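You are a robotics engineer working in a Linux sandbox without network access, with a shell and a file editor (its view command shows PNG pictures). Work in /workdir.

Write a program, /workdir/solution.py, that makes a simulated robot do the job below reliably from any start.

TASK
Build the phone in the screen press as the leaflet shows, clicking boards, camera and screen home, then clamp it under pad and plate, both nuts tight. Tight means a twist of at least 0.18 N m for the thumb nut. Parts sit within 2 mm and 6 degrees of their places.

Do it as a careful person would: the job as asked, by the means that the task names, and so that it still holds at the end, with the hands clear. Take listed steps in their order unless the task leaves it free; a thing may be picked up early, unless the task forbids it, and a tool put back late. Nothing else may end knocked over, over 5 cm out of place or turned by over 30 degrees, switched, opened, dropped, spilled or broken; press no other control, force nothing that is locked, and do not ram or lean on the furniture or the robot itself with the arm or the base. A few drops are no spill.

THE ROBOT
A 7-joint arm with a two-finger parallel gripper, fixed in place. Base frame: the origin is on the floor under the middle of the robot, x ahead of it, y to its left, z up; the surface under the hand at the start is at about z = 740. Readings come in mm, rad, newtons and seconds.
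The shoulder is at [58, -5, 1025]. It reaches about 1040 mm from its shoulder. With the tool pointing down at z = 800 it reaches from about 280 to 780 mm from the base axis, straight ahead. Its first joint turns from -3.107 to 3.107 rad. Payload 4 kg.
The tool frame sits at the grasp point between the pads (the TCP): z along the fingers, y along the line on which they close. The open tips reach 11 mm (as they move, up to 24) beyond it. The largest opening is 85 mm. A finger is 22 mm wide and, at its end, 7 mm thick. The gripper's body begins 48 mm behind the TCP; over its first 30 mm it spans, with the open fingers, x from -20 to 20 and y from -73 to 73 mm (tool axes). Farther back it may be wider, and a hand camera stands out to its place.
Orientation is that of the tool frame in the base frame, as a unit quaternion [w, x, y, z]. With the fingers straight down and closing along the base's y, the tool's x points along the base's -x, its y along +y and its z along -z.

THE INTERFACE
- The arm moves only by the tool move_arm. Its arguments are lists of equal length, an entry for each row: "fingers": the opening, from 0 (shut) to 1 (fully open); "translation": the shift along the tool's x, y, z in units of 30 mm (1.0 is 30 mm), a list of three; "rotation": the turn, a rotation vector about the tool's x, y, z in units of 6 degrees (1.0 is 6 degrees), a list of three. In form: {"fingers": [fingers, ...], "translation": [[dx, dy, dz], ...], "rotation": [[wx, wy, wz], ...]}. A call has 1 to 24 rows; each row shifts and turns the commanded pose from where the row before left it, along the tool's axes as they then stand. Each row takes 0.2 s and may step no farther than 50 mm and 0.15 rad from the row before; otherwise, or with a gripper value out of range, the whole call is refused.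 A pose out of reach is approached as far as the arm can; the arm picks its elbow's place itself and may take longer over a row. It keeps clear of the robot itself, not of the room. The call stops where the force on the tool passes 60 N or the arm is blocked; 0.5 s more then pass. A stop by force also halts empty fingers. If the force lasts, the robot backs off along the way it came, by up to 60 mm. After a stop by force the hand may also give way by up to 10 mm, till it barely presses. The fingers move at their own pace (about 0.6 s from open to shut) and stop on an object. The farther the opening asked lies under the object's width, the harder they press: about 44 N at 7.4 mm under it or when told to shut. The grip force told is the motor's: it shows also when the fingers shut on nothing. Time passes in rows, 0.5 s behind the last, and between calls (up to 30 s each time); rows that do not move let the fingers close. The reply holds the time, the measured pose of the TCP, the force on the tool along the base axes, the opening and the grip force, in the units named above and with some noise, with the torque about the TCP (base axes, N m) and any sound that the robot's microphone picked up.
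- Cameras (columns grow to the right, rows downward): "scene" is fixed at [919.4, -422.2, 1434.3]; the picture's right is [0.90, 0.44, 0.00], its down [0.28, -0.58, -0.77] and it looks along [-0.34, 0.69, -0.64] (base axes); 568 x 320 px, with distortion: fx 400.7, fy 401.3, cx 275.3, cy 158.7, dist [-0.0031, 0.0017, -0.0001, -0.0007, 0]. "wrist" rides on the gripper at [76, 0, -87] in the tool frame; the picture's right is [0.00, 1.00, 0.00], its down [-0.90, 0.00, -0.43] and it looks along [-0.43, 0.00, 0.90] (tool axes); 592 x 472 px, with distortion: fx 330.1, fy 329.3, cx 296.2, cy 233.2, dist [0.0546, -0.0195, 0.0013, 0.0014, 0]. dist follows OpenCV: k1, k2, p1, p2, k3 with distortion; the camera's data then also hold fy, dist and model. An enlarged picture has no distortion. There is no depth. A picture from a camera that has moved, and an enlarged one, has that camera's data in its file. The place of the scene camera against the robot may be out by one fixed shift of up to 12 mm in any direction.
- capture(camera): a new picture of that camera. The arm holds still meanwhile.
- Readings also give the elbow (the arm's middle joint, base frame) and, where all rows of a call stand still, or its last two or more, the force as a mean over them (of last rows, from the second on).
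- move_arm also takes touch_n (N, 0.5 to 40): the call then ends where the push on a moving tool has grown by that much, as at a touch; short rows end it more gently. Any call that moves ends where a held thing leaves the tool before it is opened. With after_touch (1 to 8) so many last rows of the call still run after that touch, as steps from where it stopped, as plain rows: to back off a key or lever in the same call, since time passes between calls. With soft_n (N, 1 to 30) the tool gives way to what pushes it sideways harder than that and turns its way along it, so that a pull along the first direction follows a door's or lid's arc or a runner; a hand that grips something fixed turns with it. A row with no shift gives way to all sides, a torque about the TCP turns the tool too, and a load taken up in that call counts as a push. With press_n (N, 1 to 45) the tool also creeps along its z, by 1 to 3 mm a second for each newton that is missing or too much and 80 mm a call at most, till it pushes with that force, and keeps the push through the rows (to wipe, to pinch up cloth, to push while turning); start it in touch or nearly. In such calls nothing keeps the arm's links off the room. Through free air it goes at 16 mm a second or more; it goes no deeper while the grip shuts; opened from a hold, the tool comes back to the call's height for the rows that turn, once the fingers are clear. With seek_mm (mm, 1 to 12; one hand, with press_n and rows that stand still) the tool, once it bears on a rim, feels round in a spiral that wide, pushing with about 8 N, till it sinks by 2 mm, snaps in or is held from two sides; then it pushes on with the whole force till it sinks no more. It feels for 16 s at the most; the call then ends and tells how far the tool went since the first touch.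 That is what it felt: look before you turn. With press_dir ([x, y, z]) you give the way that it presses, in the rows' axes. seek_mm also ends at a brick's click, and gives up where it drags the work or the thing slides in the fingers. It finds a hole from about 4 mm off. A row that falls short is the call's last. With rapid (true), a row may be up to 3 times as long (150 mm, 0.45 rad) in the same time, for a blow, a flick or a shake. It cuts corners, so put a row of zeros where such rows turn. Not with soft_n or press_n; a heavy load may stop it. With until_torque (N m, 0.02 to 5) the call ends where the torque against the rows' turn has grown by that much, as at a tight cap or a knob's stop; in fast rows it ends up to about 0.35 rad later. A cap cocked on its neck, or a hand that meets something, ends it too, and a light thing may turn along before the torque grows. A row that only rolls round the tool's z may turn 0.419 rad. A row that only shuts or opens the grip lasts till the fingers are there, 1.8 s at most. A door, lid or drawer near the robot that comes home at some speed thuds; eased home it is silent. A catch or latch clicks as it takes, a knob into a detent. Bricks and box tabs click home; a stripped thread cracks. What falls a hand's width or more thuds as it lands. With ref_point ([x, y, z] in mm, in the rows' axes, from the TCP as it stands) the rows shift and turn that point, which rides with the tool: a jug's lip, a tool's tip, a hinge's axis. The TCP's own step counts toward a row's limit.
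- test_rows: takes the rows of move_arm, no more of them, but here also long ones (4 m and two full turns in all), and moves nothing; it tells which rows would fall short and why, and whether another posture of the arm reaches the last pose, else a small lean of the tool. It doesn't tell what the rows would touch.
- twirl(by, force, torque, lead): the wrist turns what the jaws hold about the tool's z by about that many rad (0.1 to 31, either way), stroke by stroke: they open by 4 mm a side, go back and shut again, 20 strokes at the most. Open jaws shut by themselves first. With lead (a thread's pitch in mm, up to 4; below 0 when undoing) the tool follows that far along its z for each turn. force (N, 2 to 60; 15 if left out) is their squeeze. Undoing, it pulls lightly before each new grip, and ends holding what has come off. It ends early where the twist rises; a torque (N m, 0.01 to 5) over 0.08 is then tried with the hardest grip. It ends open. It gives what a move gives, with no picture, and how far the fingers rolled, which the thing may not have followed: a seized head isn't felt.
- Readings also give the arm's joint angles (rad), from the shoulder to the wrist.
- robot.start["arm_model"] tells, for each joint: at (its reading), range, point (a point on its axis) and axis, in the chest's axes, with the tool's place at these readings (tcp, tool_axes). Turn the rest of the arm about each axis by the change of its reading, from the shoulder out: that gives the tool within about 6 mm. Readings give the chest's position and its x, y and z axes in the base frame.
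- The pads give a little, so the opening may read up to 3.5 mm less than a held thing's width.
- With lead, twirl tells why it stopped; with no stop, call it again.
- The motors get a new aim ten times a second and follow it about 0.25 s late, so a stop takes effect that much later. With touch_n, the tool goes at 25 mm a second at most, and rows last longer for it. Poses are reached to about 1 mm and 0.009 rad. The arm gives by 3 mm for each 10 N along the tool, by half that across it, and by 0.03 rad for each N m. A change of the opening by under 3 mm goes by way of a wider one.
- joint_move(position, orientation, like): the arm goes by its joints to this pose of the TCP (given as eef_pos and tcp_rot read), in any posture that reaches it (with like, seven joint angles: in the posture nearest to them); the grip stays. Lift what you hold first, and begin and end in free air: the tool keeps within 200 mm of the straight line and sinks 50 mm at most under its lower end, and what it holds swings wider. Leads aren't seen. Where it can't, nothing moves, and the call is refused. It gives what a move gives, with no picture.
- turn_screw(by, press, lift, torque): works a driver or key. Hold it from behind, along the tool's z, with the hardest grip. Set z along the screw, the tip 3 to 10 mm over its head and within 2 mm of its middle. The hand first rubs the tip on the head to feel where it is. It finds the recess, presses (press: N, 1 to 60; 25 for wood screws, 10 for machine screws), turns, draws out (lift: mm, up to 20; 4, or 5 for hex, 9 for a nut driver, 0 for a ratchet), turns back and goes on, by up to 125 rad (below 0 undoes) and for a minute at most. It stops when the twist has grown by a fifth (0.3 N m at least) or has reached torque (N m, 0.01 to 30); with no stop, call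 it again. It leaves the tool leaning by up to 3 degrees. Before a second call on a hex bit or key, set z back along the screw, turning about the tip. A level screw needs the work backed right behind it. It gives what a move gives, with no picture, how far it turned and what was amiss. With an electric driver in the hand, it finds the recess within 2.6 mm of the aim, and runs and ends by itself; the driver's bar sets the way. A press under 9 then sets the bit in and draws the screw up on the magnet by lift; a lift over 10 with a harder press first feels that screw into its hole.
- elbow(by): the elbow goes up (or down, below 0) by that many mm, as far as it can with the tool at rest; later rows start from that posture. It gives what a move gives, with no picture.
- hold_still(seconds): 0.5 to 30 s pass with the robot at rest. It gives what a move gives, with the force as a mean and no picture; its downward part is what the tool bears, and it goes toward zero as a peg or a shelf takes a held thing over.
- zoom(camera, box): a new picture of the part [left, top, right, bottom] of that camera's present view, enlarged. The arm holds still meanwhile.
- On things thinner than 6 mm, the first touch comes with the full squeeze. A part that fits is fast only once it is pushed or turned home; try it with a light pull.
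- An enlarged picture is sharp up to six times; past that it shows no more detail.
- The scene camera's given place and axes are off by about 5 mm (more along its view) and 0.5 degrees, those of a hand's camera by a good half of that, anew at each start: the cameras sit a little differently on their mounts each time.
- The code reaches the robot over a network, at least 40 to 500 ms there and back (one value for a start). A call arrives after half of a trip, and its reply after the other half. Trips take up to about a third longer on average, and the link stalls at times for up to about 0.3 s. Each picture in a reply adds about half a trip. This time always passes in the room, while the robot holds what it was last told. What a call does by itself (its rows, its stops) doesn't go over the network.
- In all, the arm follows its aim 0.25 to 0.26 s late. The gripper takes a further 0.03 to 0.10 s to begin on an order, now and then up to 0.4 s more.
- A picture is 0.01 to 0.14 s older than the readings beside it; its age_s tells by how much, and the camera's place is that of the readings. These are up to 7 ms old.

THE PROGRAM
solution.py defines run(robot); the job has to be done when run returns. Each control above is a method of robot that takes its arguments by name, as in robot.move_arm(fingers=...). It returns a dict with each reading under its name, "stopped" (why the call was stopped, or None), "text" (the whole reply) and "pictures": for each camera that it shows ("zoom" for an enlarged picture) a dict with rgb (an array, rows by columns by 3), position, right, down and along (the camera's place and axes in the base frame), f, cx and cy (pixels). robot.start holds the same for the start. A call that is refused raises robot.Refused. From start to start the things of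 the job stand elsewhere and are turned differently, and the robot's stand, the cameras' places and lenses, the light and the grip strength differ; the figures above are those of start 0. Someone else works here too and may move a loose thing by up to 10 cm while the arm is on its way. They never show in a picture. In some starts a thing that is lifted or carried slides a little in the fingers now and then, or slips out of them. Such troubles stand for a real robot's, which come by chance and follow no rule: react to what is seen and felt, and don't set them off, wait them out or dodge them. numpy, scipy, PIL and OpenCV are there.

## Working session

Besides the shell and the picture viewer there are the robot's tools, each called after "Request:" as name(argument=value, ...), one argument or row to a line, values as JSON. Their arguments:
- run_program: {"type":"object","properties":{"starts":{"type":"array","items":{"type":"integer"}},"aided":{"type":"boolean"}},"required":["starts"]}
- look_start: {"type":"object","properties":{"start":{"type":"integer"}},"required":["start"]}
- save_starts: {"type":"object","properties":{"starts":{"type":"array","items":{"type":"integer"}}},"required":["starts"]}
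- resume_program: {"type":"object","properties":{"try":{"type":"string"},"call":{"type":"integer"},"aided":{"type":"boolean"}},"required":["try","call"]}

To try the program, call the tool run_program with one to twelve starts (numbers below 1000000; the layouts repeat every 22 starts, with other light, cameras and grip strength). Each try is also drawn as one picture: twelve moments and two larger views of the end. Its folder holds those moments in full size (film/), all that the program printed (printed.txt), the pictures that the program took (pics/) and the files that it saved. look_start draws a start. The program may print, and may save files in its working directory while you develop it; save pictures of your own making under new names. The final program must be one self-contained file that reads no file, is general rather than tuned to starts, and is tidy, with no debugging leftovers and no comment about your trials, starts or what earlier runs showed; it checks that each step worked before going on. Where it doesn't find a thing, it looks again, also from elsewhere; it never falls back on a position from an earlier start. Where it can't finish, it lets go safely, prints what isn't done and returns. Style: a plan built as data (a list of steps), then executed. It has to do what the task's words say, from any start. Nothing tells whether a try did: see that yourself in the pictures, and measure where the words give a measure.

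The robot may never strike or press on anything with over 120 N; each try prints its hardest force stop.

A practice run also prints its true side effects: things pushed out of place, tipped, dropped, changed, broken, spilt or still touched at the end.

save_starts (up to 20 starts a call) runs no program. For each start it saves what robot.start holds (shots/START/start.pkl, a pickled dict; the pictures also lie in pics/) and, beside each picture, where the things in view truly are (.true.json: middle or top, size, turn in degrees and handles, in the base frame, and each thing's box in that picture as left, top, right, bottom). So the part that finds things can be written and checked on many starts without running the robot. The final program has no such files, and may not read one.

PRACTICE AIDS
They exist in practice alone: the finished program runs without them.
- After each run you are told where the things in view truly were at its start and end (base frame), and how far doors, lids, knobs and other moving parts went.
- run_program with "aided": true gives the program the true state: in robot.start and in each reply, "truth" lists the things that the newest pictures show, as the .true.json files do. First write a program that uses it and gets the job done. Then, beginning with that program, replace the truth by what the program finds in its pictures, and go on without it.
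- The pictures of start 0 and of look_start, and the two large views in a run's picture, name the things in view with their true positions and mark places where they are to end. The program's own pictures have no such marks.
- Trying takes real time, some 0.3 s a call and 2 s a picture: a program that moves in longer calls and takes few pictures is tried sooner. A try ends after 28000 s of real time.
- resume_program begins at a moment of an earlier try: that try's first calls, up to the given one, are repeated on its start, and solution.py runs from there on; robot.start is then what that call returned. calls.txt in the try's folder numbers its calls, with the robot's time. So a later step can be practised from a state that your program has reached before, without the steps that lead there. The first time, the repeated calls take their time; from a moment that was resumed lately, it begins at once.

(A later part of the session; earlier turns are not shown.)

```bash
cd /workdir && cat src/40_vision.py src/50_bench.py
```

```text
# -------------------------------------------------------------------- vision

# Hue with its tolerance (degrees), then the ranges of saturation and value.
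COLOURS = {
    "blue": (203, 14, (0.4, 9), (0.15, 9)),
    "navy": (226, 14, (0.25, 9), (0.15, 9)),
    "lilac": (225, 25, (0.13, 0.6), (0.3, 9)),
    "green": (140, 32, (0.3, 9), (0.1, 9)),
    "mint": (135, 45, (0.09, 0.5), (0.3, 9)),
    "lime": (78, 14, (0.45, 9), (0.25, 9)),
    "yellow": (51, 11, (0.45, 9), (0.3, 9)),
    "straw": (45, 18, (0.15, 9), (0.3, 9)),
    "gold": (43, 13, (0.27, 9), (0.15, 9)),
    "brass": (95, 68, (0.2, 9), (0.07, 9)),
    "orange": (29, 11, (0.4, 9), (0.3, 9)),
    "peach": (32, 18, (0.22, 0.75), (0.3, 9)),
    "red": (0, 18, (0.35, 9), (0.2, 9)),
    "pink": (0, 25, (0.15, 0.6), (0.3, 9)),
    "black": (0, 180, (-9, 9), (-9, 0.3)),
    "pale": (0, 180, (-9, 0.27), (0.33, 9)),
}


def ramp(values, low, high, softness):
    return np.clip(0.5 + np.minimum(values - low, high - values) / softness, 0, 1)


def likeness(hsv, colour):
    hue, spread, saturations, values = COLOURS[colour]
    return (ramp(abs(wrap(hsv[..., 0] - hue)), -99, spread + (spread == 180) * 99, 10)
            * ramp(hsv[..., 1], *saturations, 0.12) * ramp(hsv[..., 2], *values, 0.16))


class View:
    """A picture with its camera, and with the parts of it that are hidden."""

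    def __init__(self, picture, mount=np.eye(4), gains=np.ones(3)):
        self.raw = picture["rgb"]
        self.focal = np.array([picture["f"], picture.get("fy", picture["f"])])
        self.centre = np.array([picture["cx"], picture["cy"]])
        self.distortion = np.array(picture.get("dist", np.zeros(5)), float)
        self.told = shift(*picture["position"])
        axes = np.array([picture["right"], picture["down"], picture["along"]]).T
        self.told[:3, :3] = Rotation.from_matrix(axes).as_matrix()
        self.open = np.ones(self.raw.shape[:2], np.float32)
        self.open[[0, -1]] = self.open[:, [0, -1]] = 0
        self.correct(mount, gains)

    def correct(self, mount, gains):
        """Allow for the way the camera sits on its mount and for its colour cast."""
        self.pose = self.told @ mount
        self.rgb = (self.raw * gains / 255).astype(np.float32)
        self.hsv = cv2.cvtColor(self.rgb, cv2.COLOR_RGB2HSV)
        self.maps = {}

    @property
    def eye(self):
        return self.pose[:3, 3]

    def project(self, points):
        local = (points - self.eye) @ self.pose[:3, :3]
        x, y = (local[..., k] / np.maximum(local[..., 2], 1.0) for k in (0, 1))
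        k1, k2, p1, p2, _ = self.distortion
        r2 = np.minimum(x * x + y * y, 2.0)
        radial = 1 + r2 * (k1 + r2 * k2)
        bent = np.stack([x * radial + 2 * p1 * x * y + p2 * (r2 + 2 * x * x),
                         y * radial + 2 * p2 * x * y + p1 * (r2 + 2 * y * y)], axis=-1)
        return bent * self.focal + self.centre

    def rays(self, pixels):
        bent = ((np.asarray(pixels, float) - self.centre) / self.focal).reshape(-1, 1, 2)
        straight = cv2.undistortPoints(bent, np.eye(3), self.distortion).reshape(-1, 2)
        return unit(np.c_[straight, np.ones(len(straight))] @ self.pose[:3, :3].T)

    def pixel_size(self, point):
        return float((point - self.eye) @ self.pose[:3, 2] / self.focal[0])

    def read(self, image, points):
        pixels = self.project(points).astype(np.float32)
        values = cv2.remap(image, pixels.reshape(len(pixels), -1, 2), None, cv2.INTER_LINEAR)
        return values.reshape(pixels.shape[:-1] + image.shape[2:])

    def colour(self, name):
        if name not in self.maps:
            self.maps[name] = likeness(self.hsv, name).astype(np.float32)
        return self.maps[name]

    def hide(self, pose, box, margin=0.8):
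        """Blank out a box that stands between the camera and the work."""
        points = carry(pose, corners(*((low - margin, high + margin) for low, high in box)))
        outline = cv2.convexHull(np.clip(self.project(points), -9e3, 9e3).round().astype(np.int32))
        cv2.fillConvexPoly(self.open, outline, 0.0)

    def without(self, things):
        """The same picture with those things blanked out."""
        other = copy.copy(self)
        other.open = self.open.copy()
        for thing in things:
            x, y, z = thing.model.size
            other.hide(thing.pose, ((-x / 2, x / 2), (-y / 2, y / 2), (z / 2, z)), 0.3)
        return other


def crossing(origins, rays):
    """The point nearest to all of the rays."""
    across = [np.eye(3) - np.outer(ray, ray) for ray in rays]
    return np.linalg.lstsq(sum(across), sum(a @ o for a, o in zip(across, origins)), rcond=None)[0]


def blend(agreements):
    return np.exp(np.mean([np.log(0.12 + 0.88 * value) for value in agreements], axis=0))


def colour_match(model, pose, view):
    """How well the picture has the model's colours where they belong."""
    if isinstance(model, Nut):
        return float(view.read(view.colour("brass"), carry(pose, circle(8, 11, 16))).mean())
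    agreements = []
    for name, wanted, points in model.colours:
        points = carry(pose, points)
        shown = view.read(view.open, points) > 0.9
        if shown.sum() > 2:
            share = view.read(view.colour(name), points)[shown].mean()
            agreements.append(share if wanted else 1 - share)
    return float(blend(agreements)) if agreements else 0.5


def scan(model, views, frame, reach, count, finest=1.0):
    """Level poses within `reach` of the frame whose colours suit the model, best first, with scores."""
    cell = max(finest, model.radius / 24)
    border = math.ceil(1.15 * (model.radius + 6) / cell) + 1
    nx, ny = np.ceil(np.broadcast_to(reach, 2) / cell).astype(int)
    xs, ys = np.meshgrid(*(np.arange(-n - border, n + border + 1) * cell for n in (nx, ny)))
    ground = carry(frame, np.dstack([xs, ys, np.full(xs.shape, model.size[2])]))
    period = 180 if model.symmetric else 360
    yaws = np.arange(0, 1 if isinstance(model, Nut) else period, np.clip(round(90 * cell / model.radius), 5, 15))
    yaws = wrap(yaws, period)
    scores, weights = np.zeros((len(yaws), 2 * ny + 1, 2 * nx + 1), np.float32), 0.02
    for view in views:
        shown = view.read(view.open, ground)
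        layers = [view.read(view.colour(name), ground) for name, _, _ in model.colours]
        layers = [cv2.blur(layer if wanted else 1 - layer, (2, 2), anchor=(0, 0)) * shown + 0.2 * (1 - shown)
                  for layer, (_, wanted, _) in zip(layers, model.colours)]
        weight = (cv2.blur(shown, (border, border)) * unit(view.eye - ground)[..., 2])[border:-border, border:-border] ** 4
        weights = weights + weight
        for score, yaw in zip(scores, yaws):
            agreements = []
            for layer, (_, _, points) in zip(layers, model.colours):
                cells = np.floor(carry(turn(Z, yaw), points)[:, :2] / cell).astype(int) + border
                agreements.append(sum(layer[j:j + 2 * ny + 1, i:i + 2 * nx + 1] for i, j in cells) / len(cells))
            parallax = np.ones((2 * int(5 / cell) + 1,) * 2) if len(views) > 1 else np.ones((1, 1))
            score += weight * cv2.blur(cv2.dilate(blend(agreements), parallax), parallax.shape)
    scores /= weights
    found = []
    apart = math.ceil(max(model.size[:2].min() / 2, 12 * (len(views) > 1)) / cell)
    for _ in range(count):
        k, j, i = np.unravel_index(scores.argmax(), scores.shape)
        found.append((float(scores[k, j, i]), frame @ level_pose(((i - nx) * cell, (j - ny) * cell, 0), yaws[k])))
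        alike = abs(wrap(yaws - yaws[k], period)) < (50 if len(views) == 1 else 360)
        scores[alike, max(j - apart, 0):j + apart + 1, max(i - apart, 0):i + apart + 1] = 0
    return found


def trace_edges(model, pose, view, window):
    """Find the model's edges in the picture, within `window` mm of where they are expected."""
    edges = model.edges_seen_from(carry(inverse(pose), view.eye), window)
    if not len(edges["point"]):
        return None
    points = carry(pose, edges["point"])
    tangents, normals = (edges[key] @ pose[:3, :3].T for key in ("tangent", "normal"))
    step = max(window / 9, 0.5 * view.pixel_size(place_of(pose)))
    across = np.arange(-math.ceil(window / step) - 2, math.ceil(window / step) + 3) * step
    along = edges["length"][:, None] * np.array([-0.3, 0, 0.3])
    grid = (points[:, None, None] + along[:, :, None, None] * tangents[:, None, None]
            + across[:, None] * normals[:, None, None])
    shown = view.read(view.open, grid)[:, :, 2:-2].min(axis=(1, 2)) > 0.9
    profile = view.read(view.rgb, grid).mean(axis=1) ** 0.7
    slope = profile[:, 2:] - profile[:, :-2]
    strength = np.linalg.norm(slope, axis=2)
    strength[slope.sum(axis=2) * edges["contrast"][:, None] > 0] *= 0.15
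    inner = across[1:-1]
    peaks = (strength[:, 1:-1] >= strength[:, :-2]) & (strength[:, 1:-1] >= strength[:, 2:])
    liking = np.sqrt(strength[:, 1:-1]) * np.exp(-0.5 * (inner[1:-1] / (0.75 * max(window, step))) ** 2) * peaks
    best, row = liking.argmax(axis=1) + 1, np.arange(len(points))
    low, peak, high = (strength[row, best + k] for k in (-1, 0, 1))
    offset = inner[best] + step * np.clip(0.5 * (low - high) / np.minimum(low - 2 * peak + high, -1e-6), -0.5, 0.5)
    planes = unit(np.cross(points + offset[:, None] * normals - view.eye, tangents))
    traced = dict(point=points, plane=planes, miss=((points - view.eye) * planes).sum(axis=1),
                  weight=np.clip((peak * (liking.max(axis=1) > 0) - 0.012) / 0.05, 0, 1))
    return {key: value[shown] for key, value in traced.items()} if shown.any() else None


def motion_rows(traced, pivot):
    return np.c_[traced["plane"], np.cross(traced["point"] - pivot, traced["plane"])]


def robust_step(rows, misses, weights, scale, stiffness, pull):
    """A least-squares step that gives little weight to outliers."""
    step = np.zeros(rows.shape[1])
    for _ in range(4):
        trust = weights / (1 + ((misses + rows @ step) / scale) ** 2) ** 2 / scale ** 2
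        normal = (rows * trust[:, None]).T @ rows + np.diag(stiffness)
        step = -np.linalg.solve(normal, rows.T @ (trust * misses) + stiffness * pull)
    return step


def fit(model, start, views, window=3.0, z_slack=5.0, tilt_slack=8.0):
    """Move the model until its edges lie on those in the pictures; gives pose and quality."""
    stiffness = 4 / np.array([5, 5, z_slack, math.radians(tilt_slack), math.radians(tilt_slack), 0.2]) ** 2
    finest = max(0.55, 1.6 * min(view.pixel_size(place_of(start)) for view in views))
    pose = start
    for size in np.r_[window, np.geomspace(max(window, finest), finest, 6), finest]:
        traces = [traced for view in views if (traced := trace_edges(model, pose, view, size))]
        if not traces:
            return start, 0.0
        traced = {key: np.concatenate([one[key] for one in traces]) for key in traces[0]}
        pull = difference(start, pose)
        pose = nudged(pose, robust_step(motion_rows(traced, place_of(pose)), traced["miss"], traced["weight"],
                                        size * 0.55, stiffness, pull))
    traces = [traced for view in views if (traced := trace_edges(model, pose, view, 1.8 * finest))]
    hits = np.concatenate([[0.0]] + [t["weight"] * np.exp(-(t["miss"] / (0.6 * finest)) ** 2) for t in traces])
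    sharpness = hits.sum() / max(len(hits), 0.2 * len(model.edges["point"]) * len(views))
    return pose, float(sharpness * math.sqrt(max(colour_match(model, pose, view) for view in views)))


def calibrate(model, pose, views):
    """Find how the camera really sits on its mount, from views of a level thing of known height."""
    marks = model.edges["point"][::6]
    sightings = [view.project(carry(locate(model, [view], pose, 22)[0], marks)) for view in views]

    def misses(guess):
        for view in views:
            view.pose = view.told @ shift(*guess[3:6]) @ spin(guess[6:] / 200)
        points = carry(pose @ level_pose((*guess[:2], 0), guess[2]), marks)
        return np.ravel([view.project(points) - seen for view, seen in zip(views, sightings)])

    best = least_squares(misses, np.zeros(9), loss="soft_l1").x
    pose, mount = pose @ level_pose((*best[:2], 0), best[2]), shift(*best[3:6]) @ spin(best[6:] / 200)
    stiffness = 1 / np.array([99, 99, 1e-3, 1e-5, 1e-5, 9, 9, 9, 9, 0.1, 0.1, 0.1]) ** 2
    for size in (3, 2, 1.5, 1.2, 1, 1, 1):
        rows, traces = [], []
        for view in views:
            view.pose = view.told @ mount
            if traced := trace_edges(model, pose, view, size):
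                of_camera = motion_rows(traced, view.eye).reshape(-1, 3) @ view.pose[:3, :3]
                rows.append(np.c_[motion_rows(traced, place_of(pose)), -of_camera.reshape(-1, 6)])
                traces.append(traced)
        step = robust_step(np.vstack(rows), *(np.concatenate([t[key] for t in traces]) for key in ("miss", "weight")),
                           size * 0.5, stiffness, np.zeros(12))
        pose, mount = nudged(pose, step[:6]), mount @ shift(*step[6:9]) @ spin(step[9:])
    return pose, mount


def locate(model, views, guess, reach):
    """The best pose of a thing within `reach` of the guess, with its quality."""
    if isinstance(model, Nut):
        return locate_nut(model, views, guess, reach)
    starts = [guess]
    sightings = [scan(model, [view], level_pose(place_of(guess), yaw_of(guess)), reach, 2) for view in views]
    for choice in itertools.product(*sightings):
        yaws = [yaw_of(pose) for _, pose in choice]
        if all(abs(wrap(yaw - yaws[0], 180 if model.symmetric else 360)) < 25 for yaw in yaws):
            tops = [carry(pose, Z * model.size[2]) for _, pose in choice]
            top = crossing([view.eye for view in views], [unit(top - view.eye) for top, view in zip(tops, views)])
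            if len(views) > 1 and abs(top[2] - tops[0][2]) < 45:
                starts.append(level_pose(top - Z * model.size[2], yaws[0]))
    starts += [found[0][1] for found in sightings]
    window = float(np.clip(model.radius / 7, 2.0, 5.0))
    results = [fit(model, start, views, window, 20, 20) for start in starts]
    pose, quality = max(results, key=lambda result: result[1])
    return max([(pose, quality), fit(model, pose, views, window / 2, 20, 20)], key=lambda result: result[1])


def shadow(nut, pose, view, scale):
    """The outline that a nut would have in the picture, made smaller by `scale`."""
    mask = np.zeros(view.open[::scale, ::scale].shape, np.uint8)
    for drum in nut.drums():
        pixels = np.clip(view.project(carry(pose, drum)) / scale, -999, 999)
        cv2.fillConvexPoly(mask, cv2.convexHull((pixels * 8).astype(np.int32)), 1, shift=3)
    return mask.astype(np.float32)


def locate_nut(nut, views, guess, reach):
    """Try the nut's outline every way up on the brass in the pictures, then fit its edges."""
    scale, blobs = 4, []
    for view in views:
        brass = cv2.blur(view.colour("brass") * view.open, (scale, scale))[::scale, ::scale] > 0.5
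        count, labels, stats, middles = cv2.connectedComponentsWithStats(
            cv2.morphologyEx(brass.astype(np.uint8), cv2.MORPH_OPEN, np.ones((3, 3))))
        pixel = scale * view.pixel_size(nut.middle(guess))
        away = np.linalg.norm(middles - view.project(nut.middle(guess)) / scale, axis=1) * pixel
        fitting = [k for k in range(1, count) if stats[k, 4] * pixel ** 2 > 150 and away[k] < reach + 12]
        if not fitting:
            return guess, 0.0
        blobs.append((labels == min(fitting, key=away.__getitem__)).astype(np.float32))

    def middle_of(masks):
        moments = [cv2.moments(mask) for mask in masks]
        pixels = [scale * np.array([m["m10"], m["m01"]]) / max(m["m00"], 1) for m in moments]
        return crossing([view.eye for view in views], [view.rays(pixel)[0] for view, pixel in zip(views, pixels)])

    def overlap(pose):
        shares = []
        for view, blob in zip(views, blobs):
            mask = shadow(nut, pose, view, scale) * view.open[::scale, ::scale]
            shares.append((mask * blob).sum() / np.maximum(mask, blob).sum())
        return max(float(np.mean(shares)), 0.01)

    def placed(tilt, heading):
        pose = shift(*middle) @ turn(Z, heading) @ turn(Y, tilt) @ shift(z=-10)
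        return shift(*(middle - middle_of([shadow(nut, pose, view, scale) for view in views]))) @ pose

    middle = middle_of(blobs)
    leaning = [placed(tilt, heading) for tilt in (25, 50, 70, 90, 125) for heading in range(0, 360, 15)]
    starts = [placed(0, 0), placed(180, 0)] + sorted(leaning, key=overlap)[-5:]
    results = [fit(nut, fit(nut, start, views, 2.5, 5, 25)[0], views, 1.2, 5, 25) for start in starts]
    pose, quality = max(((pose, quality * overlap(pose)) for pose, quality in results), key=lambda result: result[1])
    return level_pose(place_of(pose), heading_of(pose[:3, 2])) @ turn(Y, tilt_of(pose)), quality / overlap(pose) ** 0.5


def white_balance(views):
    """Gains that make the bench's greys grey."""
    pixels = np.vstack([view.raw[::4, ::4].reshape(-1, 3) for view in views]).astype(float)
    low, high = pixels.min(axis=1), pixels.max(axis=1)
    greys = pixels[(low > 60) & (high < 245) & (low > 0.62 * high)]
    return 1 / np.median(greys / greys.mean(axis=1, keepdims=True), axis=0) if len(greys) > 200 else np.ones(3)


def textured_points(first, second):
    """Points of print that both pictures show."""
    sift, features = cv2.SIFT_create(contrastThreshold=0.025), []
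    for view in (first, second):
        grey = (np.clip(view.rgb.mean(axis=2), 0, 1) * 255).astype(np.uint8)
        keys, descriptors = sift.detectAndCompute(grey, (view.open > 0.9).astype(np.uint8))
        if len(keys) < 2:
            return np.zeros((0, 3))
        features.append((view.rays([key.pt for key in keys]), descriptors))
    points = []
    for best, next_best in cv2.BFMatcher().knnMatch(features[0][1], features[1][1], k=2):
        rays = features[0][0][best.queryIdx], features[1][0][best.trainIdx]
        point = crossing([first.eye, second.eye], rays)
        if best.distance < 0.8 * next_best.distance and np.linalg.norm(np.cross(point - first.eye, rays[0])) < 2:
            points.append(point)
    return np.reshape(points, (-1, 3))


def leaning_sheet(points, table):
    """The leaflet as a box of the relief, wide enough for wherever its edges may be, or None."""
    dice, members = np.random.default_rng(0), np.zeros(0)
    for _ in range(300 if len(points) > 15 else 0):
        a, b, c = dice.choice(points, 3, replace=False)
        normal = unit(np.cross(b - a, c - a))
        near = points[abs((points - a) @ normal) < 5]
        if 0.15 < abs(normal[2]) < 0.8 and len(near) > len(members):
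            members = near
    if len(members) < 15:
        return None
    normal = np.linalg.svd(members - members.mean(axis=0))[2][2]
    normal *= np.sign(normal[2])
    frame = level_pose(members.mean(axis=0), heading_of(normal) + 90) @ spin(X * math.acos(normal[2]))
    left, right = np.percentile(carry(inverse(frame), members)[:, 0], (1, 99))
    width, length = LEAFLET
    foot = (table - frame[2, 3]) / frame[2, 1]
    half_width = max(width - (right - left) / 2, width / 2)
    return frame @ shift((left + right) / 2, foot + length / 2, 4), (half_width, length / 2 + 8)


# --------------------------------------------------------------------- bench

NOMINAL_TABLE = 740.0
PRESS_ON_BOARD = shift(0, 40, BOARD_THICKNESS)
EASY_REACH = 720.0


@dataclass(eq=False)
class Thing:
    """`grounded`: it lies level on something whose height is known. `fitted`: it is in its place."""
    name: str
    model: Model
    pose: np.ndarray = None
    grounded: bool = False
    fitted: bool = False
    doubted: bool = False

    @property
    def middle(self):
        return self.model.middle(self.pose)


def top_box(frame, xs, ys, z):
    return frame @ shift(np.mean(xs), np.mean(ys), z), (np.ptp(xs) / 2, np.ptp(ys) / 2)


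class Bench:
    """Where everything was last seen."""

    def __init__(self, names):
        self.things = {name: Thing(name, MODELS[name.rstrip(" 12")]) for name in ("press", *names)}
        self.press = self.things["press"]
        self.press.fitted = True
        self.board = self.leaflet = None

    def known(self, *without):
        return [thing for thing in self.things.values() if thing.pose is not None and thing not in without]

    def relief(self, *without):
        boxes = [MODELS["board"].top(self.board), self.leaflet]
        boxes += [(self.board @ shift(x, y, BOARD_THICKNESS + height), half) for (x, y), half, height in BLOCKS.values()]
        if self.press not in without:
            boxes += [top_box(self.press.pose, xs, ys, BRACKET_TOP) for xs, ys in BRACKETS]
            boxes += [(self.press.pose @ shift(side * STUD_X, 0, STUD_TOP), (4, 4)) for side in (1, -1)]
        return Relief(self.board[2, 3], boxes + [thing.model.top(thing.pose) for thing in self.known(*without)])

    def higher(self, thing, pose):
        """The things that would hide parts of it, if it lay there."""
        return [other for other in self.known(thing) if other.middle[2] > thing.model.middle(pose)[2] + 1]

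    def lying_on(self, thing):
        top = Relief(-math.inf, [thing.model.top(thing.pose)])
        return [other for other in self.known(thing)
                if -4.5 < top.clearance(carry(other.pose, other.model.hull(4)), -0.5) < 8]

    def free_spots(self, thing):
        """Level poses on the board with room for the thing, the roomy and handy ones first."""
        cell = 4.0
        xs, ys = (np.arange(-half, half + 1, cell) for half in MODELS["board"].size[:2] / 2)
        grid = carry(self.board, corners(xs, ys, [BOARD_THICKNESS]))
        taken = abs(self.relief(thing).heights(grid, cell / 2) - grid[:, 2]) > 0.5
        spots = []
        for yaw, border, penalty in [(yaw, *room) for yaw in (0, 90) for room in ((38, 0), (24, 60), (13, 220), (4, 500))]:
            size = (thing.model.size[:2] + 2 * border)[::-1 if yaw == 0 else 1]
            blocked = cv2.dilate(taken.reshape(len(xs), -1).astype(np.uint8),
                                 np.ones(tuple(np.ceil(size[::-1] / cell).astype(int) | 1), np.uint8),
                                 borderType=cv2.BORDER_CONSTANT, borderValue=1)
            for point in grid[blocked.ravel() == 0]:
                far = max(np.linalg.norm(flat(point)) - EASY_REACH, 0)
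                spots.append((penalty + np.linalg.norm(point - thing.middle) + 6 * far, yaw, point))
        chosen = []
        for _, yaw, point in sorted(spots, key=lambda spot: spot[0]):
            if len(chosen) < 24 and all(yaw != other or np.linalg.norm(point - place) > 25 for other, place in chosen):
                chosen.append((yaw, point))
        return [level_pose(point, yaw_of(self.board) + yaw) for yaw, point in chosen]


class Eyes:
    """Aims the hand camera and takes its pictures."""

    def __init__(self, robot, arm, bench):
        self.robot, self.arm, self.bench = robot, arm, bench
        self.lens = View(robot.start["pictures"]["wrist"])
        self.camera = inverse(arm.pose) @ self.lens.told
        self.frame = np.array(self.lens.rgb.shape[1::-1])
        self.mount = np.eye(4)
        self.gains = np.ones(3)

    def pixels(self, tool, points):
        self.lens.pose = tool @ self.camera @ self.mount
        return self.lens.project(np.asarray(points, float))

    def snap(self, points=None):
        """A picture, enlarged so that it just holds the points."""
        if points is None:
            picture = self.robot.capture(camera="wrist")["pictures"]["wrist"]
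        else:
            pixels = np.clip(self.pixels(self.arm.pose, points), 0, self.frame)
            half = self.frame / 2 * np.clip((np.ptp(pixels, axis=0) / self.frame).max(), 1 / 5, 0.95)
            middle = np.clip((pixels.min(axis=0) + pixels.max(axis=0)) / 2, half, self.frame - half)
            box = np.r_[middle - half, middle + half].astype(int).tolist()
            picture = self.robot.zoom(camera="wrist", box=box)["pictures"]["zoom"]
        view = View(picture, self.mount, self.gains)
        for box in finger_boxes(self.arm.gap) + [PALM]:
            view.hide(self.arm.pose, box, 0.4)
        return view

    def tool_for(self, eye, yaw, lean):
        tool = pointing_down(yaw) @ turn(Y, lean)
        return shift(*(eye - carry(tool, place_of(self.camera)))) @ tool

    def overview(self, eye, point):
        """A picture from high above all things, from as near to that place as the arm gets."""
        for pull in range(0, 330, 30):
            nearer = eye - pull * unit(flat(eye))
            sight = unit(point - nearer)
            lean = math.degrees(math.acos(self.camera[2, 2]) - math.acos(-sight[2]))
            tool = self.tool_for(nearer, heading_of(sight), lean)
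            if self.arm.reaches(tool, 0):
                break
        self.arm.travel(tool, Relief(NOMINAL_TABLE + LEAFLET[1] - 30, []))
        return self.snap()

    def vantages(self, point, distance, prefer):
        """Two tool poses that show the point from its left and right, turned as nearly like `prefer` as may be."""
        relief = self.bench.relief()
        hand, margins = hand_points(self.arm.gap)
        options = [(angle_between(pointing_down(yaw) @ turn(Y, lean), prefer) + 2 * abs(lean) + 90 * (0.3 - ahead),
                    yaw, lean, ahead)
                   for yaw in yaw_of(prefer @ FLIP) + np.arange(0, 360, 15)
                   for lean in (0, 15, 30, 45, -15) for ahead in (0.3, 0.0, -0.2, 0.55)]
        for _, yaw, lean, ahead in sorted(options, key=lambda option: option[0] + 999 * (option[3] > 0.3)):
            eyes = point + carry(pointing_down(yaw), distance * np.array([(ahead, 0.36, -1), (ahead, -0.36, -1)]))
            poses = [self.tool_for(eye, yaw, lean) for eye in eyes]
            sights = np.vstack([np.linspace(point + Z * 12, eye, 30)[6:] for eye in eyes])
            if (0.18 < self.pixels(poses[0], point)[1] / self.frame[1] < 0.56
                    and all(self.arm.reaches(pose, 10) for pose in poses)
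                    and all(relief.clearance(carry(pose, hand), margins + 8) > 10 for pose in poses)
                    and relief.clearance(sights) > 0):
                return sorted(poses, key=lambda pose: np.linalg.norm(place_of(pose) - place_of(self.arm.aim)))
        raise Trouble("there is no place from which to look")

    def look(self, point, radius, aside=0.0):
        """Two enlarged pictures of a disc round the point; `aside` turns the camera from its usual heading."""
        if self.arm.opening < FULL_GAP:
            self.arm.open_clear(self.bench.relief())
        prefer = pointing_down(yaw_of(self.bench.board) - 90 + aside)
        views = []
        for pose in self.vantages(point, np.clip(2.3 * radius, 170, 360), prefer):
            self.arm.travel(pose, self.bench.relief())
            views.append(self.snap(point + circle(radius, 0, 12)))
        return views
```

```bash
cd /workdir && cat src/60_finder.py src/70_hands.py
```

```text
# ------------------------------------------------------------------- finding

# Where the camera stands and what it looks at, in the job board's frame. The last two show the leaflet.
SURVEY = [((-430, 0, 450), (-230, 0, 0)), ((-170, 0, 450), (30, 0, 0)), ((90, -20, 450), (290, 0, 0)),
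          ((-80, 0, 450), (-280, 0, 0)), ((330, -40, 450), (130, 0, 0)),
          ((280, -110, 450), (-20, 240, 100)), ((170, -110, 450), (-20, 240, 100))]
SEARCH_AREA = (470, 270)
SURE = 0.3


def facing_away(pose):
    """The level pose of the press or board that has its y away from the robot."""
    return level_pose(place_of(pose), yaw_of(pose) + 180 * (pose[:3, 1] @ flat(place_of(pose)) < 0))


def fit_level(model, pose, views, window):
    return fit(model, pose, views, window, 0.01, 0.01)


class Finder:
    """Finds things and keeps the bench up to date."""

    def __init__(self, robot, arm, bench, eyes):
        self.robot, self.arm, self.bench, self.eyes = robot, arm, bench, eyes

    def press_sightings(self):
        """Where the press seems to be: in the scene picture, then in pictures from above."""
        frames = [turn(Z, heading) @ shift(z=NOMINAL_TABLE) for heading in (20, 60, -20, -60, 100, -100)]
        from_above = (self.eyes.overview(*carry(frame, [(560, 130, 460), (560, -80, 0)])) for frame in frames)
        for view in itertools.chain([View(self.robot.capture(camera="scene")["pictures"]["scene"])], from_above):
            score, pose = scan(MODELS["press"], [view], shift(400, 0, NOMINAL_TABLE + BOARD_THICKNESS), 650, 1)[0]
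            if score > 0.55:
                yield facing_away(pose)

    def survey(self):
        """Find press, job board and leaflet; gives pictures of the whole bench."""
        bench, eyes = self.bench, self.eyes
        self.arm.set_gap(FULL_GAP)
        for guess in self.press_sightings():
            views = [eyes.overview(*carry(guess @ inverse(PRESS_ON_BOARD), station)) for station in SURVEY]
            eyes.gains = white_balance(views)
            for view in views:
                view.correct(eyes.mount, eyes.gains)
            pose, quality = max((locate(MODELS["press"], [views[1], views[k]], guess, 45) for k in (4, 6)),
                                key=lambda result: result[1])
            note('press', desc(pose), 'q', quality, 'gains', eyes.gains)
            if quality > SURE:
                break
        else:
            raise Trouble("the press is nowhere to be seen")
        bench.press.pose = facing_away(pose)
        bench.board = bench.press.pose @ inverse(PRESS_ON_BOARD)
        points = textured_points(*views[-2:])
        points = points[(points[:, 2] > pose[2, 3] + 25) & (np.linalg.norm(points - place_of(pose), axis=1) < 600)]
        anywhere_behind = bench.board @ shift(0, 160, 0) @ turn(X, 60) @ shift(y=LEAFLET[1] / 2), (330, LEAFLET[1] / 2)
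        bench.leaflet = leaning_sheet(points, bench.board[2, 3]) or anywhere_behind
        note('leaflet', desc(inverse(bench.board) @ bench.leaflet[0]), bench.leaflet[1])
        return views[:-2]

    def feel_press(self):
        """The height of the press's top, by touch."""
        arm, press = self.arm, self.bench.press
        arm.set_gap(0)
        heights = []
        for x in (-25, 25):
            start = 18 if not heights else heights[0] - press.pose[2, 3] - PRESS_TOP + 6
            tool = press.pose @ shift(x, 0, PRESS_TOP + start + tip_depth(0)) @ pointing_down(-90)
            arm.travel(tool, self.bench.relief(), headroom=-10 if heights else 14)
            rest_force = arm.rest_force()
            if not arm.touch_down(36):
                raise Trouble("the press is not where it was seen")
            arm.bear(3, rest_force)
            heights.append(arm.tip()[2])
            arm.back_off(6)
        arm.rise(50)
        note('touch', np.array(heights))
        return np.mean(heights) if np.ptp(heights) < 1.5 else min(heights)

    def get_bearings(self):
        """Survey the bench, calibrate the hand camera on the press and look at every thing."""
        bench, eyes, press = self.bench, self.eyes, self.bench.press
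        survey = self.survey()
        views = [view for aside in (-90, 0, 90) for view in eyes.look(carry(press.pose, Z * PRESS_TOP), 100, aside)]
        press.pose[2, 3] = self.feel_press() - PRESS_TOP
        press.pose, eyes.mount = calibrate(press.model, fit_level(press.model, press.pose, views, 8)[0], views)
        quality = fit_level(press.model, press.pose, views, 1)[1]
        note('press', desc(press.pose), 'q', quality, 'mount', place_of(eyes.mount), np.degrees(rotation_vector(eyes.mount)))
        if quality < SURE:
            eyes.mount = np.eye(4)
            raise Trouble("the hand camera could not be calibrated")
        for view in survey:
            view.correct(eyes.mount, eyes.gains)
        board = press.pose @ inverse(PRESS_ON_BOARD)
        starts = [(board, 4)] + [(pose, 14) for _, pose in scan(MODELS["board"], survey, board, 120, 2)]
        board, quality = max((fit_level(MODELS["board"], pose, survey, window) for pose, window in starts),
                             key=lambda result: result[1])
        bench.board = facing_away(board)
        note('board', desc(inverse(press.pose) @ bench.board), 'q', quality)
        for thing in bench.things.values():
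            if thing is not press:
                self.try_guesses(thing, self.first_guesses(thing, survey))

    def first_guesses(self, thing, survey):
        """What looks like the thing in the survey; for one too small for that, its block on the job board."""
        board, guesses = self.bench.board, []
        if thing.model.radius > 16:
            guesses += [pose for _, pose in scan(thing.model, survey, board @ shift(z=8), SEARCH_AREA, 6, 2.0)]
        if thing.name in BLOCKS:
            (x, y), _, height = BLOCKS[thing.name]
            guesses.insert(min(len(guesses), 2), board @ shift(x, y, BOARD_THICKNESS + height))
        return guesses

    def try_guesses(self, thing, guesses, reach=18):
        """Look closely at one guess after the other until the thing is seen."""
        for guess in guesses:
            under_leaflet = Relief(0, [self.bench.leaflet]).heights(place_of(guess)[None])[0] > guess[2, 3] + 15
            if not under_leaflet and not self.taken(thing, guess) and self.inspect(thing, guess, reach):
                return True
        return False

    def taken(self, thing, pose):
        """Whether another thing is known to be just there."""
        return any(np.linalg.norm(other.middle - thing.model.middle(pose)) < 14
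                   for other in self.bench.known(thing) if other.model is thing.model)

    def inspect(self, thing, guess, reach, aside=0.0):
        """Look closely; if the thing is there, note how it lies."""
        model = thing.model
        try:
            views = self.eyes.look(model.middle(guess), model.radius + reach + 2, aside)
        except Trouble:
            return False
        results = [(*locate(model, views, guess, reach), views)]
        cover = [other for other in self.bench.higher(thing, results[0][0] if results[0][1] > SURE else guess)
                 if np.linalg.norm(other.middle - place_of(guess)) < model.radius + other.model.radius]
        if cover:
            views = [view.without(cover) for view in views]
            results.append((*locate(model, views, guess, reach), views))
        pose, quality, views = max(results, key=lambda result: result[1])
        note('  look', thing.name, 'q', quality, against_truth(thing, pose))
        if quality < SURE or self.taken(thing, pose):
            return False
        thing.pose, thing.grounded = pose, False
        self.ground(thing, views, quality)
        return True

    def ground(self, thing, views, quality):
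        """Set the pose level on what is under the thing, if the pictures agree."""
        level = level_pose(place_of(thing.pose), yaw_of(thing.pose))
        under = self.bench.relief(thing, *self.bench.higher(thing, thing.pose))
        heights = under.heights(carry(level, thing.model.hull(5) * 0.7))
        heights = np.unique(heights[abs(heights - level[2, 3]) < 6].round(2))
        if tilt_of(thing.pose) < 12 and 0 < len(heights) < 5:
            pose, level_quality = max((fit_level(thing.model, shift(z=z - level[2, 3]) @ level, views, 1.5) for z in heights),
                                      key=lambda result: result[1])
            note('       level q', level_quality, 'dz', pose[2, 3] - level[2, 3], 'tilt', tilt_of(thing.pose), against_truth(thing, pose))
            close = tilt_of(thing.pose) < 4 and abs(pose[2, 3] - level[2, 3]) < 1.6
            if level_quality > (0.5 if close else 0.85) * quality:
                thing.pose, thing.grounded = pose, True

    def comb(self, thing, point):
        """Search the surroundings of a point."""
        model = thing.model
        try:
            views = self.eyes.look(point, 120 + model.radius)
        except Trouble:
            return False
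        relief = self.bench.relief(thing)
        results = []
        for height in (8, BOARD_THICKNESS + PRESS_TOP + 4):
            frame = level_pose((*point[:2], self.bench.board[2, 3] + height), yaw_of(self.bench.board))
            for score, guess in scan(model, views, frame, 125, 8, 1.5):
                if abs(relief.heights(place_of(guess)[None], 8)[0] - guess[2, 3]) < 22:
                    pose, quality = (guess, 1.0) if isinstance(model, Nut) else locate(model, views, guess, 10)
                    results.append((quality * score, pose))
        note('  comb', thing.name, [(round(q, 2), place_of(p).round()) for q, p in sorted(results, key=lambda r: -r[0])[:4]])
        return self.try_guesses(thing, [pose for _, pose in sorted(results, key=lambda result: -result[0])[:4]])

    def find(self, thing):
        """Look where the thing was last seen, then round there, then all over the bench."""
        board = self.bench.board
        places = [carry(board, (x, y, BOARD_THICKNESS)) for x in (-360, -180, 0, 180, 360) for y in (-110, 90)]
        if thing.pose is not None:
            last = thing.pose
            if self.inspect(thing, last, 8) or self.inspect(thing, last, 25, 70):
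                return
            places = [place_of(last)] + sorted(places, key=lambda place: np.linalg.norm(place - place_of(last)))
        if not any(self.comb(thing, place) for place in places):
            raise Trouble(f"the {thing.name} is nowhere to be seen")

    def review(self):
        """Measure the press and the housing anew; gives pictures of them."""
        bench, press = self.bench, self.bench.press
        before, inside = press.pose, [thing for thing in bench.known(press) if thing.fitted]
        for aside in (0, 60, 0):
            views = self.eyes.look(carry(press.pose, Z * PRESS_TOP), 80, aside)
            pose, quality = fit_level(press.model, press.pose, [view.without(inside) for view in views], 4)
            note('  review press q', quality, difference(press.pose, pose) * (1, 1, 1, 57, 57, 57))
            if quality > 0.8 * SURE:
                break
            if aside:
                self.find(press)
                press.pose = facing_away(shift(z=before[2, 3] - press.pose[2, 3]) @ press.pose)
        else:
            raise Trouble("the press cannot be made out")
        press.pose = pose
        for thing in inside:
            thing.pose = pose @ inverse(before) @ thing.pose
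        return views


# --------------------------------------------------------------------- hands

SQUEEZE = 5.5
SPREAD = 8.0
NUT_WAIST = 11.0


@dataclass
class Grip:
    """A way to hold a thing: its pose in the tool frame and its width between the pads.

    `rest` is the way up in which it is set down when it is only being moved. With
    `play`, the thing may prove that much wider; `skew` is the angle by which the
    closing fingers swing it round first.
    """
    hold: np.ndarray
    width: float
    rest: np.ndarray
    cost: float = 0.0
    play: float = 0.0
    skew: float = 0.0

    def tool(self, pose):
        return pose @ inverse(self.hold)

    def swung(self, pose):
        pivot = carry(self.tool(pose), Z * tip_depth(self.width))
        return shift(*pivot) @ turn(Z, self.skew) @ shift(*-pivot) @ pose

    def skewed(self, skew):
        angle = math.radians(abs(skew))
        return replace(self, skew=skew, play=self.width * (1 / math.cos(angle) - 1) + 2 * PAD_HALF_WIDTH * math.tan(angle))

    @property
    def opening(self):
        return min(self.width + self.play + SPREAD, FULL_GAP)


def flat_grips(model, depths, leans=(0,)):
    """Grips across a flat thing, with the fingertips that far down its sides, the best first."""
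    grips = []
    for quarter, lean, (rank, depth) in itertools.product(range(4), leans, enumerate(depths)):
        length, width = model.size[quarter % 2], model.size[(quarter + 1) % 2]
        angle = math.radians(lean)
        low_corner = PAD_HALF_WIDTH * math.cos(angle) * np.clip(lean / 25, -0.8, 0.8)
        height = model.size[2] - depth + PAD_HALF_WIDTH * abs(math.sin(angle))
        shifts = (0, 4.3, -4.3) if length < 30 else length * np.array([0, 0.15, -0.15, 0.3, -0.3])
        for along in shifts if width + SPREAD < FULL_GAP else ():
            tool = (shift(z=height) @ pointing_down(90 * quarter) @ shift(x=along + low_corner) @ turn(Y, lean)
                    @ shift(z=-tip_depth(width)))
            grips.append(Grip(inverse(tool), width, np.eye(4), rank + abs(lean) / 10 + 6 * abs(along) / length))
    return sorted(grips, key=lambda grip: grip.cost)


def nut_grip(nut, spin_angle, lean, past=3.5):
    """A grip across the nut's head, with the fingertips `past` its middle."""
    width = nut.size[0]
    tool = shift(z=NUT_WAIST) @ pointing_down(spin_angle) @ turn(Y, lean) @ shift(z=past - tip_depth(width))
    return Grip(inverse(tool), width, np.eye(4))


def resting(model, pose):
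    """That way up, standing on the origin."""
    return shift(*-flat(model.middle(pose))) @ shift(z=-carry(pose, model.hull())[:, 2].min()) @ pose


def righting_grips(nut, pose):
    """Grips of a nut that lies that way, those first that set it down most nearly upright."""
    grips = []
    for spin_angle, lean in itertools.product(range(0, 360, 12), range(-180, 180, 8)):
        grip = nut_grip(nut, spin_angle, lean, 4.5)
        tool = grip.tool(pose)
        slant, sideways = tilt_of(tool @ FLIP), abs(math.degrees(math.asin(tool[2, 1])))
        if slant > 52 or sideways > 26:
            continue
        for last in {float(np.clip(lean, -most + 8, most)) for most in (54, 46, 38)}:
            cost = max(abs(lean - last) - 10, 0) / 5 + (slant + abs(last)) / 30 + sideways / 6
            grips.append(replace(grip, rest=resting(nut, pointing_down(0) @ turn(Y, last) @ grip.hold), cost=cost))
    return sorted(grips, key=lambda grip: grip.cost)


def snatching_grips(nut, pose):
    """Grips that take a nut from any side, just as it lies."""
    grips, hull = [], carry(pose, nut.hull())
    for heading, lean, past in itertools.product(range(0, 360, 15), (0, 15, 25, 35, 45), (6, 3)):
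        across = carry(turn(Z, -heading), hull)[:, 1]
        width = np.ptp(across)
        waist = carry(pose, Z * NUT_WAIST)
        off_centre = (across.min() + across.max()) / 2 - carry(turn(Z, -heading), waist)[1]
        tool = (shift(*waist) @ pointing_down(heading) @ shift(y=off_centre) @ turn(Y, lean)
                @ shift(z=past - tip_depth(width)))
        grips.append(Grip(inverse(tool) @ pose, nut.size[2], resting(nut, pose), lean / 10 - past / 3, width - nut.size[2]))
    return sorted(grips, key=lambda grip: grip.cost)


def outline_of(model, pose, border=6.0):
    half = model.size[:2] / 2 + border
    return carry(pose, corners((-half[0], half[0]), (-half[1], half[1]), (0, model.size[2])))


class Hands:
    """Picks things up and puts them down."""

    def __init__(self, arm, bench, eyes):
        self.arm, self.bench, self.eyes = arm, bench, eyes
        self.held = self.grip = None

    def room(self, grip, pose, relief, opening):
        """How far the hand stays above everything while it shuts on or lets go of a thing there."""
        tool = grip.tool(pose)
        if not self.arm.reaches(tool):
            return -math.inf
        hands = [hand_points(gap) for gap in spaced(grip.width, opening, 9)]
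        return min(relief.clearance(carry(tool, points), margins + 1.2) for points, margins in hands)

    def can_pick(self, thing, grip, relief):
        return self.room(grip, grip.swung(thing.pose), relief, grip.opening) > 0.3

    def pick(self, thing, grip):
        arm = self.arm
        tool = grip.tool(grip.swung(thing.pose))
        upward = unit(Z - tool[:3, 1] * tool[2, 1])
        arm.set_gap(grip.opening)
        arm.travel(shift(*(12 * upward)) @ tool, self.bench.relief(), headroom=4)
        view = self.eyes.snap(outline_of(thing.model, thing.pose))
        pose, quality = fit_level(thing.model, thing.pose, [view], 2.0)
        note('  pick', thing.name, 'q', quality, 'moved', difference(thing.pose, pose)[:3], 'skew', grip.skew, 'slant', tilt_of(tool @ FLIP), 'cost', grip.cost)
        if quality > 0.2:
            thing.pose, thing.doubted = pose, False
        elif not thing.doubted:
            thing.doubted = True
            raise Trouble(f"the {thing.name} is no longer where it was seen")
        tool = grip.tool(grip.swung(thing.pose))
        if arm.line(shift(*(0.8 * upward)) @ tool, touch_n=4)["stopped"]:
            raise Trouble(f"the fingers met something beside the {thing.name}")
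        arm.settle(tool, across=0.9, upright=0.3)
        arm.set_gap(grip.width - SQUEEZE)
        change = difference(grip.hold, inverse(arm.pose) @ grip.swung(thing.pose)) * (1, 0, 1, 0, 1, 0)
        self.held, thing.fitted, thing.grounded = thing, False, False
        self.grip = Grip(nudged(grip.hold, change), np.clip(arm.gap, grip.width, grip.width + grip.play), grip.rest)
        note('   closed', arm.gap, arm.grip, change[:3], arm.force)
        self.check_grip()
        arm.rise(8)
        self.check_grip()

    def holds(self):
        return self.held is not None and abs(self.arm.gap - self.grip.width) < 2.5 and self.arm.grip > 5

    def check_grip(self):
        if not self.holds():
            raise Trouble(f"the {self.held.name} is not in the fingers")
        self.held.pose = self.lie()

    def lie(self):
        """The present pose of the held thing."""
        return self.arm.pose @ self.grip.hold

    def bring(self, target, height):
        """Carry the held thing to a point above the target."""
        thing = self.held
        try:
            self.arm.travel(shift(z=height) @ self.grip.tool(target), self.bench.relief(thing),
                            carry(self.grip.hold, thing.model.hull()), headroom=4)
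        finally:
            thing.pose = self.lie()
        self.check_grip()

    def gauge(self):
        """See how the held thing really sits in the fingers."""
        thing = self.held
        view = self.eyes.snap(outline_of(thing.model, thing.pose, 9))
        slides = [shift(*(self.arm.pose[:3, 0] * along)) @ thing.pose for along in (0, 3, -3, 6, -6)]
        results = [fit(thing.model, start, [view], 2.0, 0.2, 2.0) for start in slides]
        pose, quality = max(results, key=lambda result: result[1] - 0.1 * (result is not results[0]))
        note('   gauge q', quality, difference(self.grip.hold, inverse(self.arm.pose) @ pose) * (1, 1, 1, 57, 57, 57), against_truth(thing, pose))
        if quality > 0.2:
            thing.pose, self.grip.hold = pose, inverse(self.arm.pose) @ pose

    def let_go(self):
        self.held.pose = self.lie()
        self.arm.set_gap(self.grip.width + 5)
        self.held = self.grip = None
        self.arm.back_off(12)

    def resting_place(self, thing, grip, spots, relief):
        """A pose on one of the spots in which a thing held that way can be let go, or None."""
        round_thing = isinstance(thing.model, Nut)
        for spot in spots:
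            rests = [spot @ turn(Z, angle) @ grip.rest for angle in range(0, 360, 30 if round_thing else 180)]
            for rest in sorted(rests, key=lambda pose: angle_between(pose, thing.pose)):
                if self.room(grip, rest, relief, grip.width + 5) > (-1.5 if round_thing else -0.5):
                    return rest
        return None

    def set_down(self, rest):
        self.bring(rest, 9)
        self.arm.touch_down(16)
        self.let_go()

    def relocate(self, thing, grips):
        """Move the thing to a free place with the first grip that will do; tells whether one did."""
        relief, spots = self.bench.relief(thing), self.bench.free_spots(thing)
        for grip in grips:
            if self.can_pick(thing, grip, relief) and (rest := self.resting_place(thing, grip, spots, relief)) is not None:
                note('  aside', thing.name, 'to', desc(inverse(self.bench.board) @ rest))
                self.pick(thing, grip)
                self.set_down(rest)
                thing.pose = level_pose(flat(thing.middle) + Z * spots[0][2, 3], yaw_of(rest))
                return True
        return False

    def drag_free(self, thing, grips):
        """Slide a thing a little way off from what it lies against; tells whether that was worth trying."""
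        arm, relief = self.arm, self.bench.relief(thing)
        for distance, angle in itertools.product((5, 8, 11, 14), range(0, 360, 45)):
            way = carry(turn(Z, yaw_of(thing.pose) + angle), X)
            moved = replace(thing, pose=shift(*(way * distance)) @ thing.pose)
            if (relief.clearance(carry(moved.pose, thing.model.hull()), -1) > -0.6
                    and any(self.can_pick(moved, grip, relief) for grip in grips)):
                note('  drag', thing.name, distance, angle)
                self.touch(thing.pose @ shift(z=thing.model.size[2]), 4)
                arm.line(shift(*(way * (distance + 3))) @ arm.aim, step=3, rest=1)
                arm.back_off(15)
                thing.pose = moved.pose
                return True
        return False

    def move_aside(self, thing):
        """Put a thing in a free place, level and easy to reach; a nut is turned toward upright."""
        model = thing.model
        if isinstance(model, Nut):
            return self.relocate(thing, righting_grips(model, thing.pose) + snatching_grips(model, thing.pose))
        depths = (model.size[2] - 1.3, 3.0, 2.5)
        grips = flat_grips(model, depths, (0, 15, -15, 25, -25, 35, 45))
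        return (self.relocate(thing, grips) or self.drag_free(thing, flat_grips(model, depths[1:2]))
                or self.relocate(thing, (grip.skewed(skew) for skew in (12, -12, 22, -22, 32, -32) for grip in grips)))

    def lower(self, target, start, slack):
        """Lower the held thing onto the target, feeling round for its seat; tells whether it got there."""
        arm = self.arm
        tool = self.grip.tool(target)
        arm.settle(shift(z=start) @ tool, across=0.25, upright=0.8)
        self.check_grip()
        arm.touch_down(start + 3)
        note('   down', carry(inverse(target), place_of(self.lie())), 'slack', slack, arm.force)
        for radius in (1.1, 1.8):
            if self.lie()[2, 3] - target[2, 3] < slack:
                break
            middle = shift(z=arm.pose[2, 3] - 2 - tool[2, 3]) @ tool
            ring = [shift(*carry(turn(Z, angle), radius * X)) @ middle for angle in range(0, 420, 30)]
            arm.follow([middle, *ring, middle])
            note('   ring', carry(inverse(target), place_of(self.lie())), arm.force)
        return self.lie()[2, 3] - target[2, 3] < slack

    def touch(self, spot, force):
        """Set the shut fingers on a spot with that force; gives the force reading in free air."""
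        arm = self.arm
        arm.set_gap(0)
        tools = [shift(*(place_of(spot) + Z * tip_depth(0))) @ pointing_down(yaw_of(spot) + 90 * k) for k in range(4)]
        tool = min(tools, key=lambda pose: angle_between(pose, arm.aim) + 999 * (not arm.reaches(pose)))
        arm.travel(shift(z=7) @ tool, self.bench.relief(), headroom=3)
        rest_force = arm.rest_force()
        if not arm.touch_down(12):
            raise Trouble("the fingers felt nothing where they were to push")
        arm.bear(force, rest_force)
        return rest_force

    def push(self, spot, force):
        """Push on a spot, rubbing if it stands proud; gives how far above it the fingers came to rest."""
        arm = self.arm
        rest_force = self.touch(spot, 3)
        note('   touch', arm.tip() - place_of(spot), arm.force, arm.snaps)
        if arm.tip()[2] - spot[2, 3] > 0.9:
            middle = arm.aim
            for way in (X, Y):
                arm.follow([shift(*(spot[:3, :3] @ way * reach)) @ middle for reach in (1, 2, 3, 1, -1, -3, -1, 0)])
                note('   rub', arm.tip() - place_of(spot), arm.force, arm.snaps)
        arm.bear(force, rest_force)
        height = arm.tip()[2] - spot[2, 3]
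        note('   push', arm.tip() - place_of(spot), arm.force, arm.snaps)
        arm.back_off(8)
        return height
```

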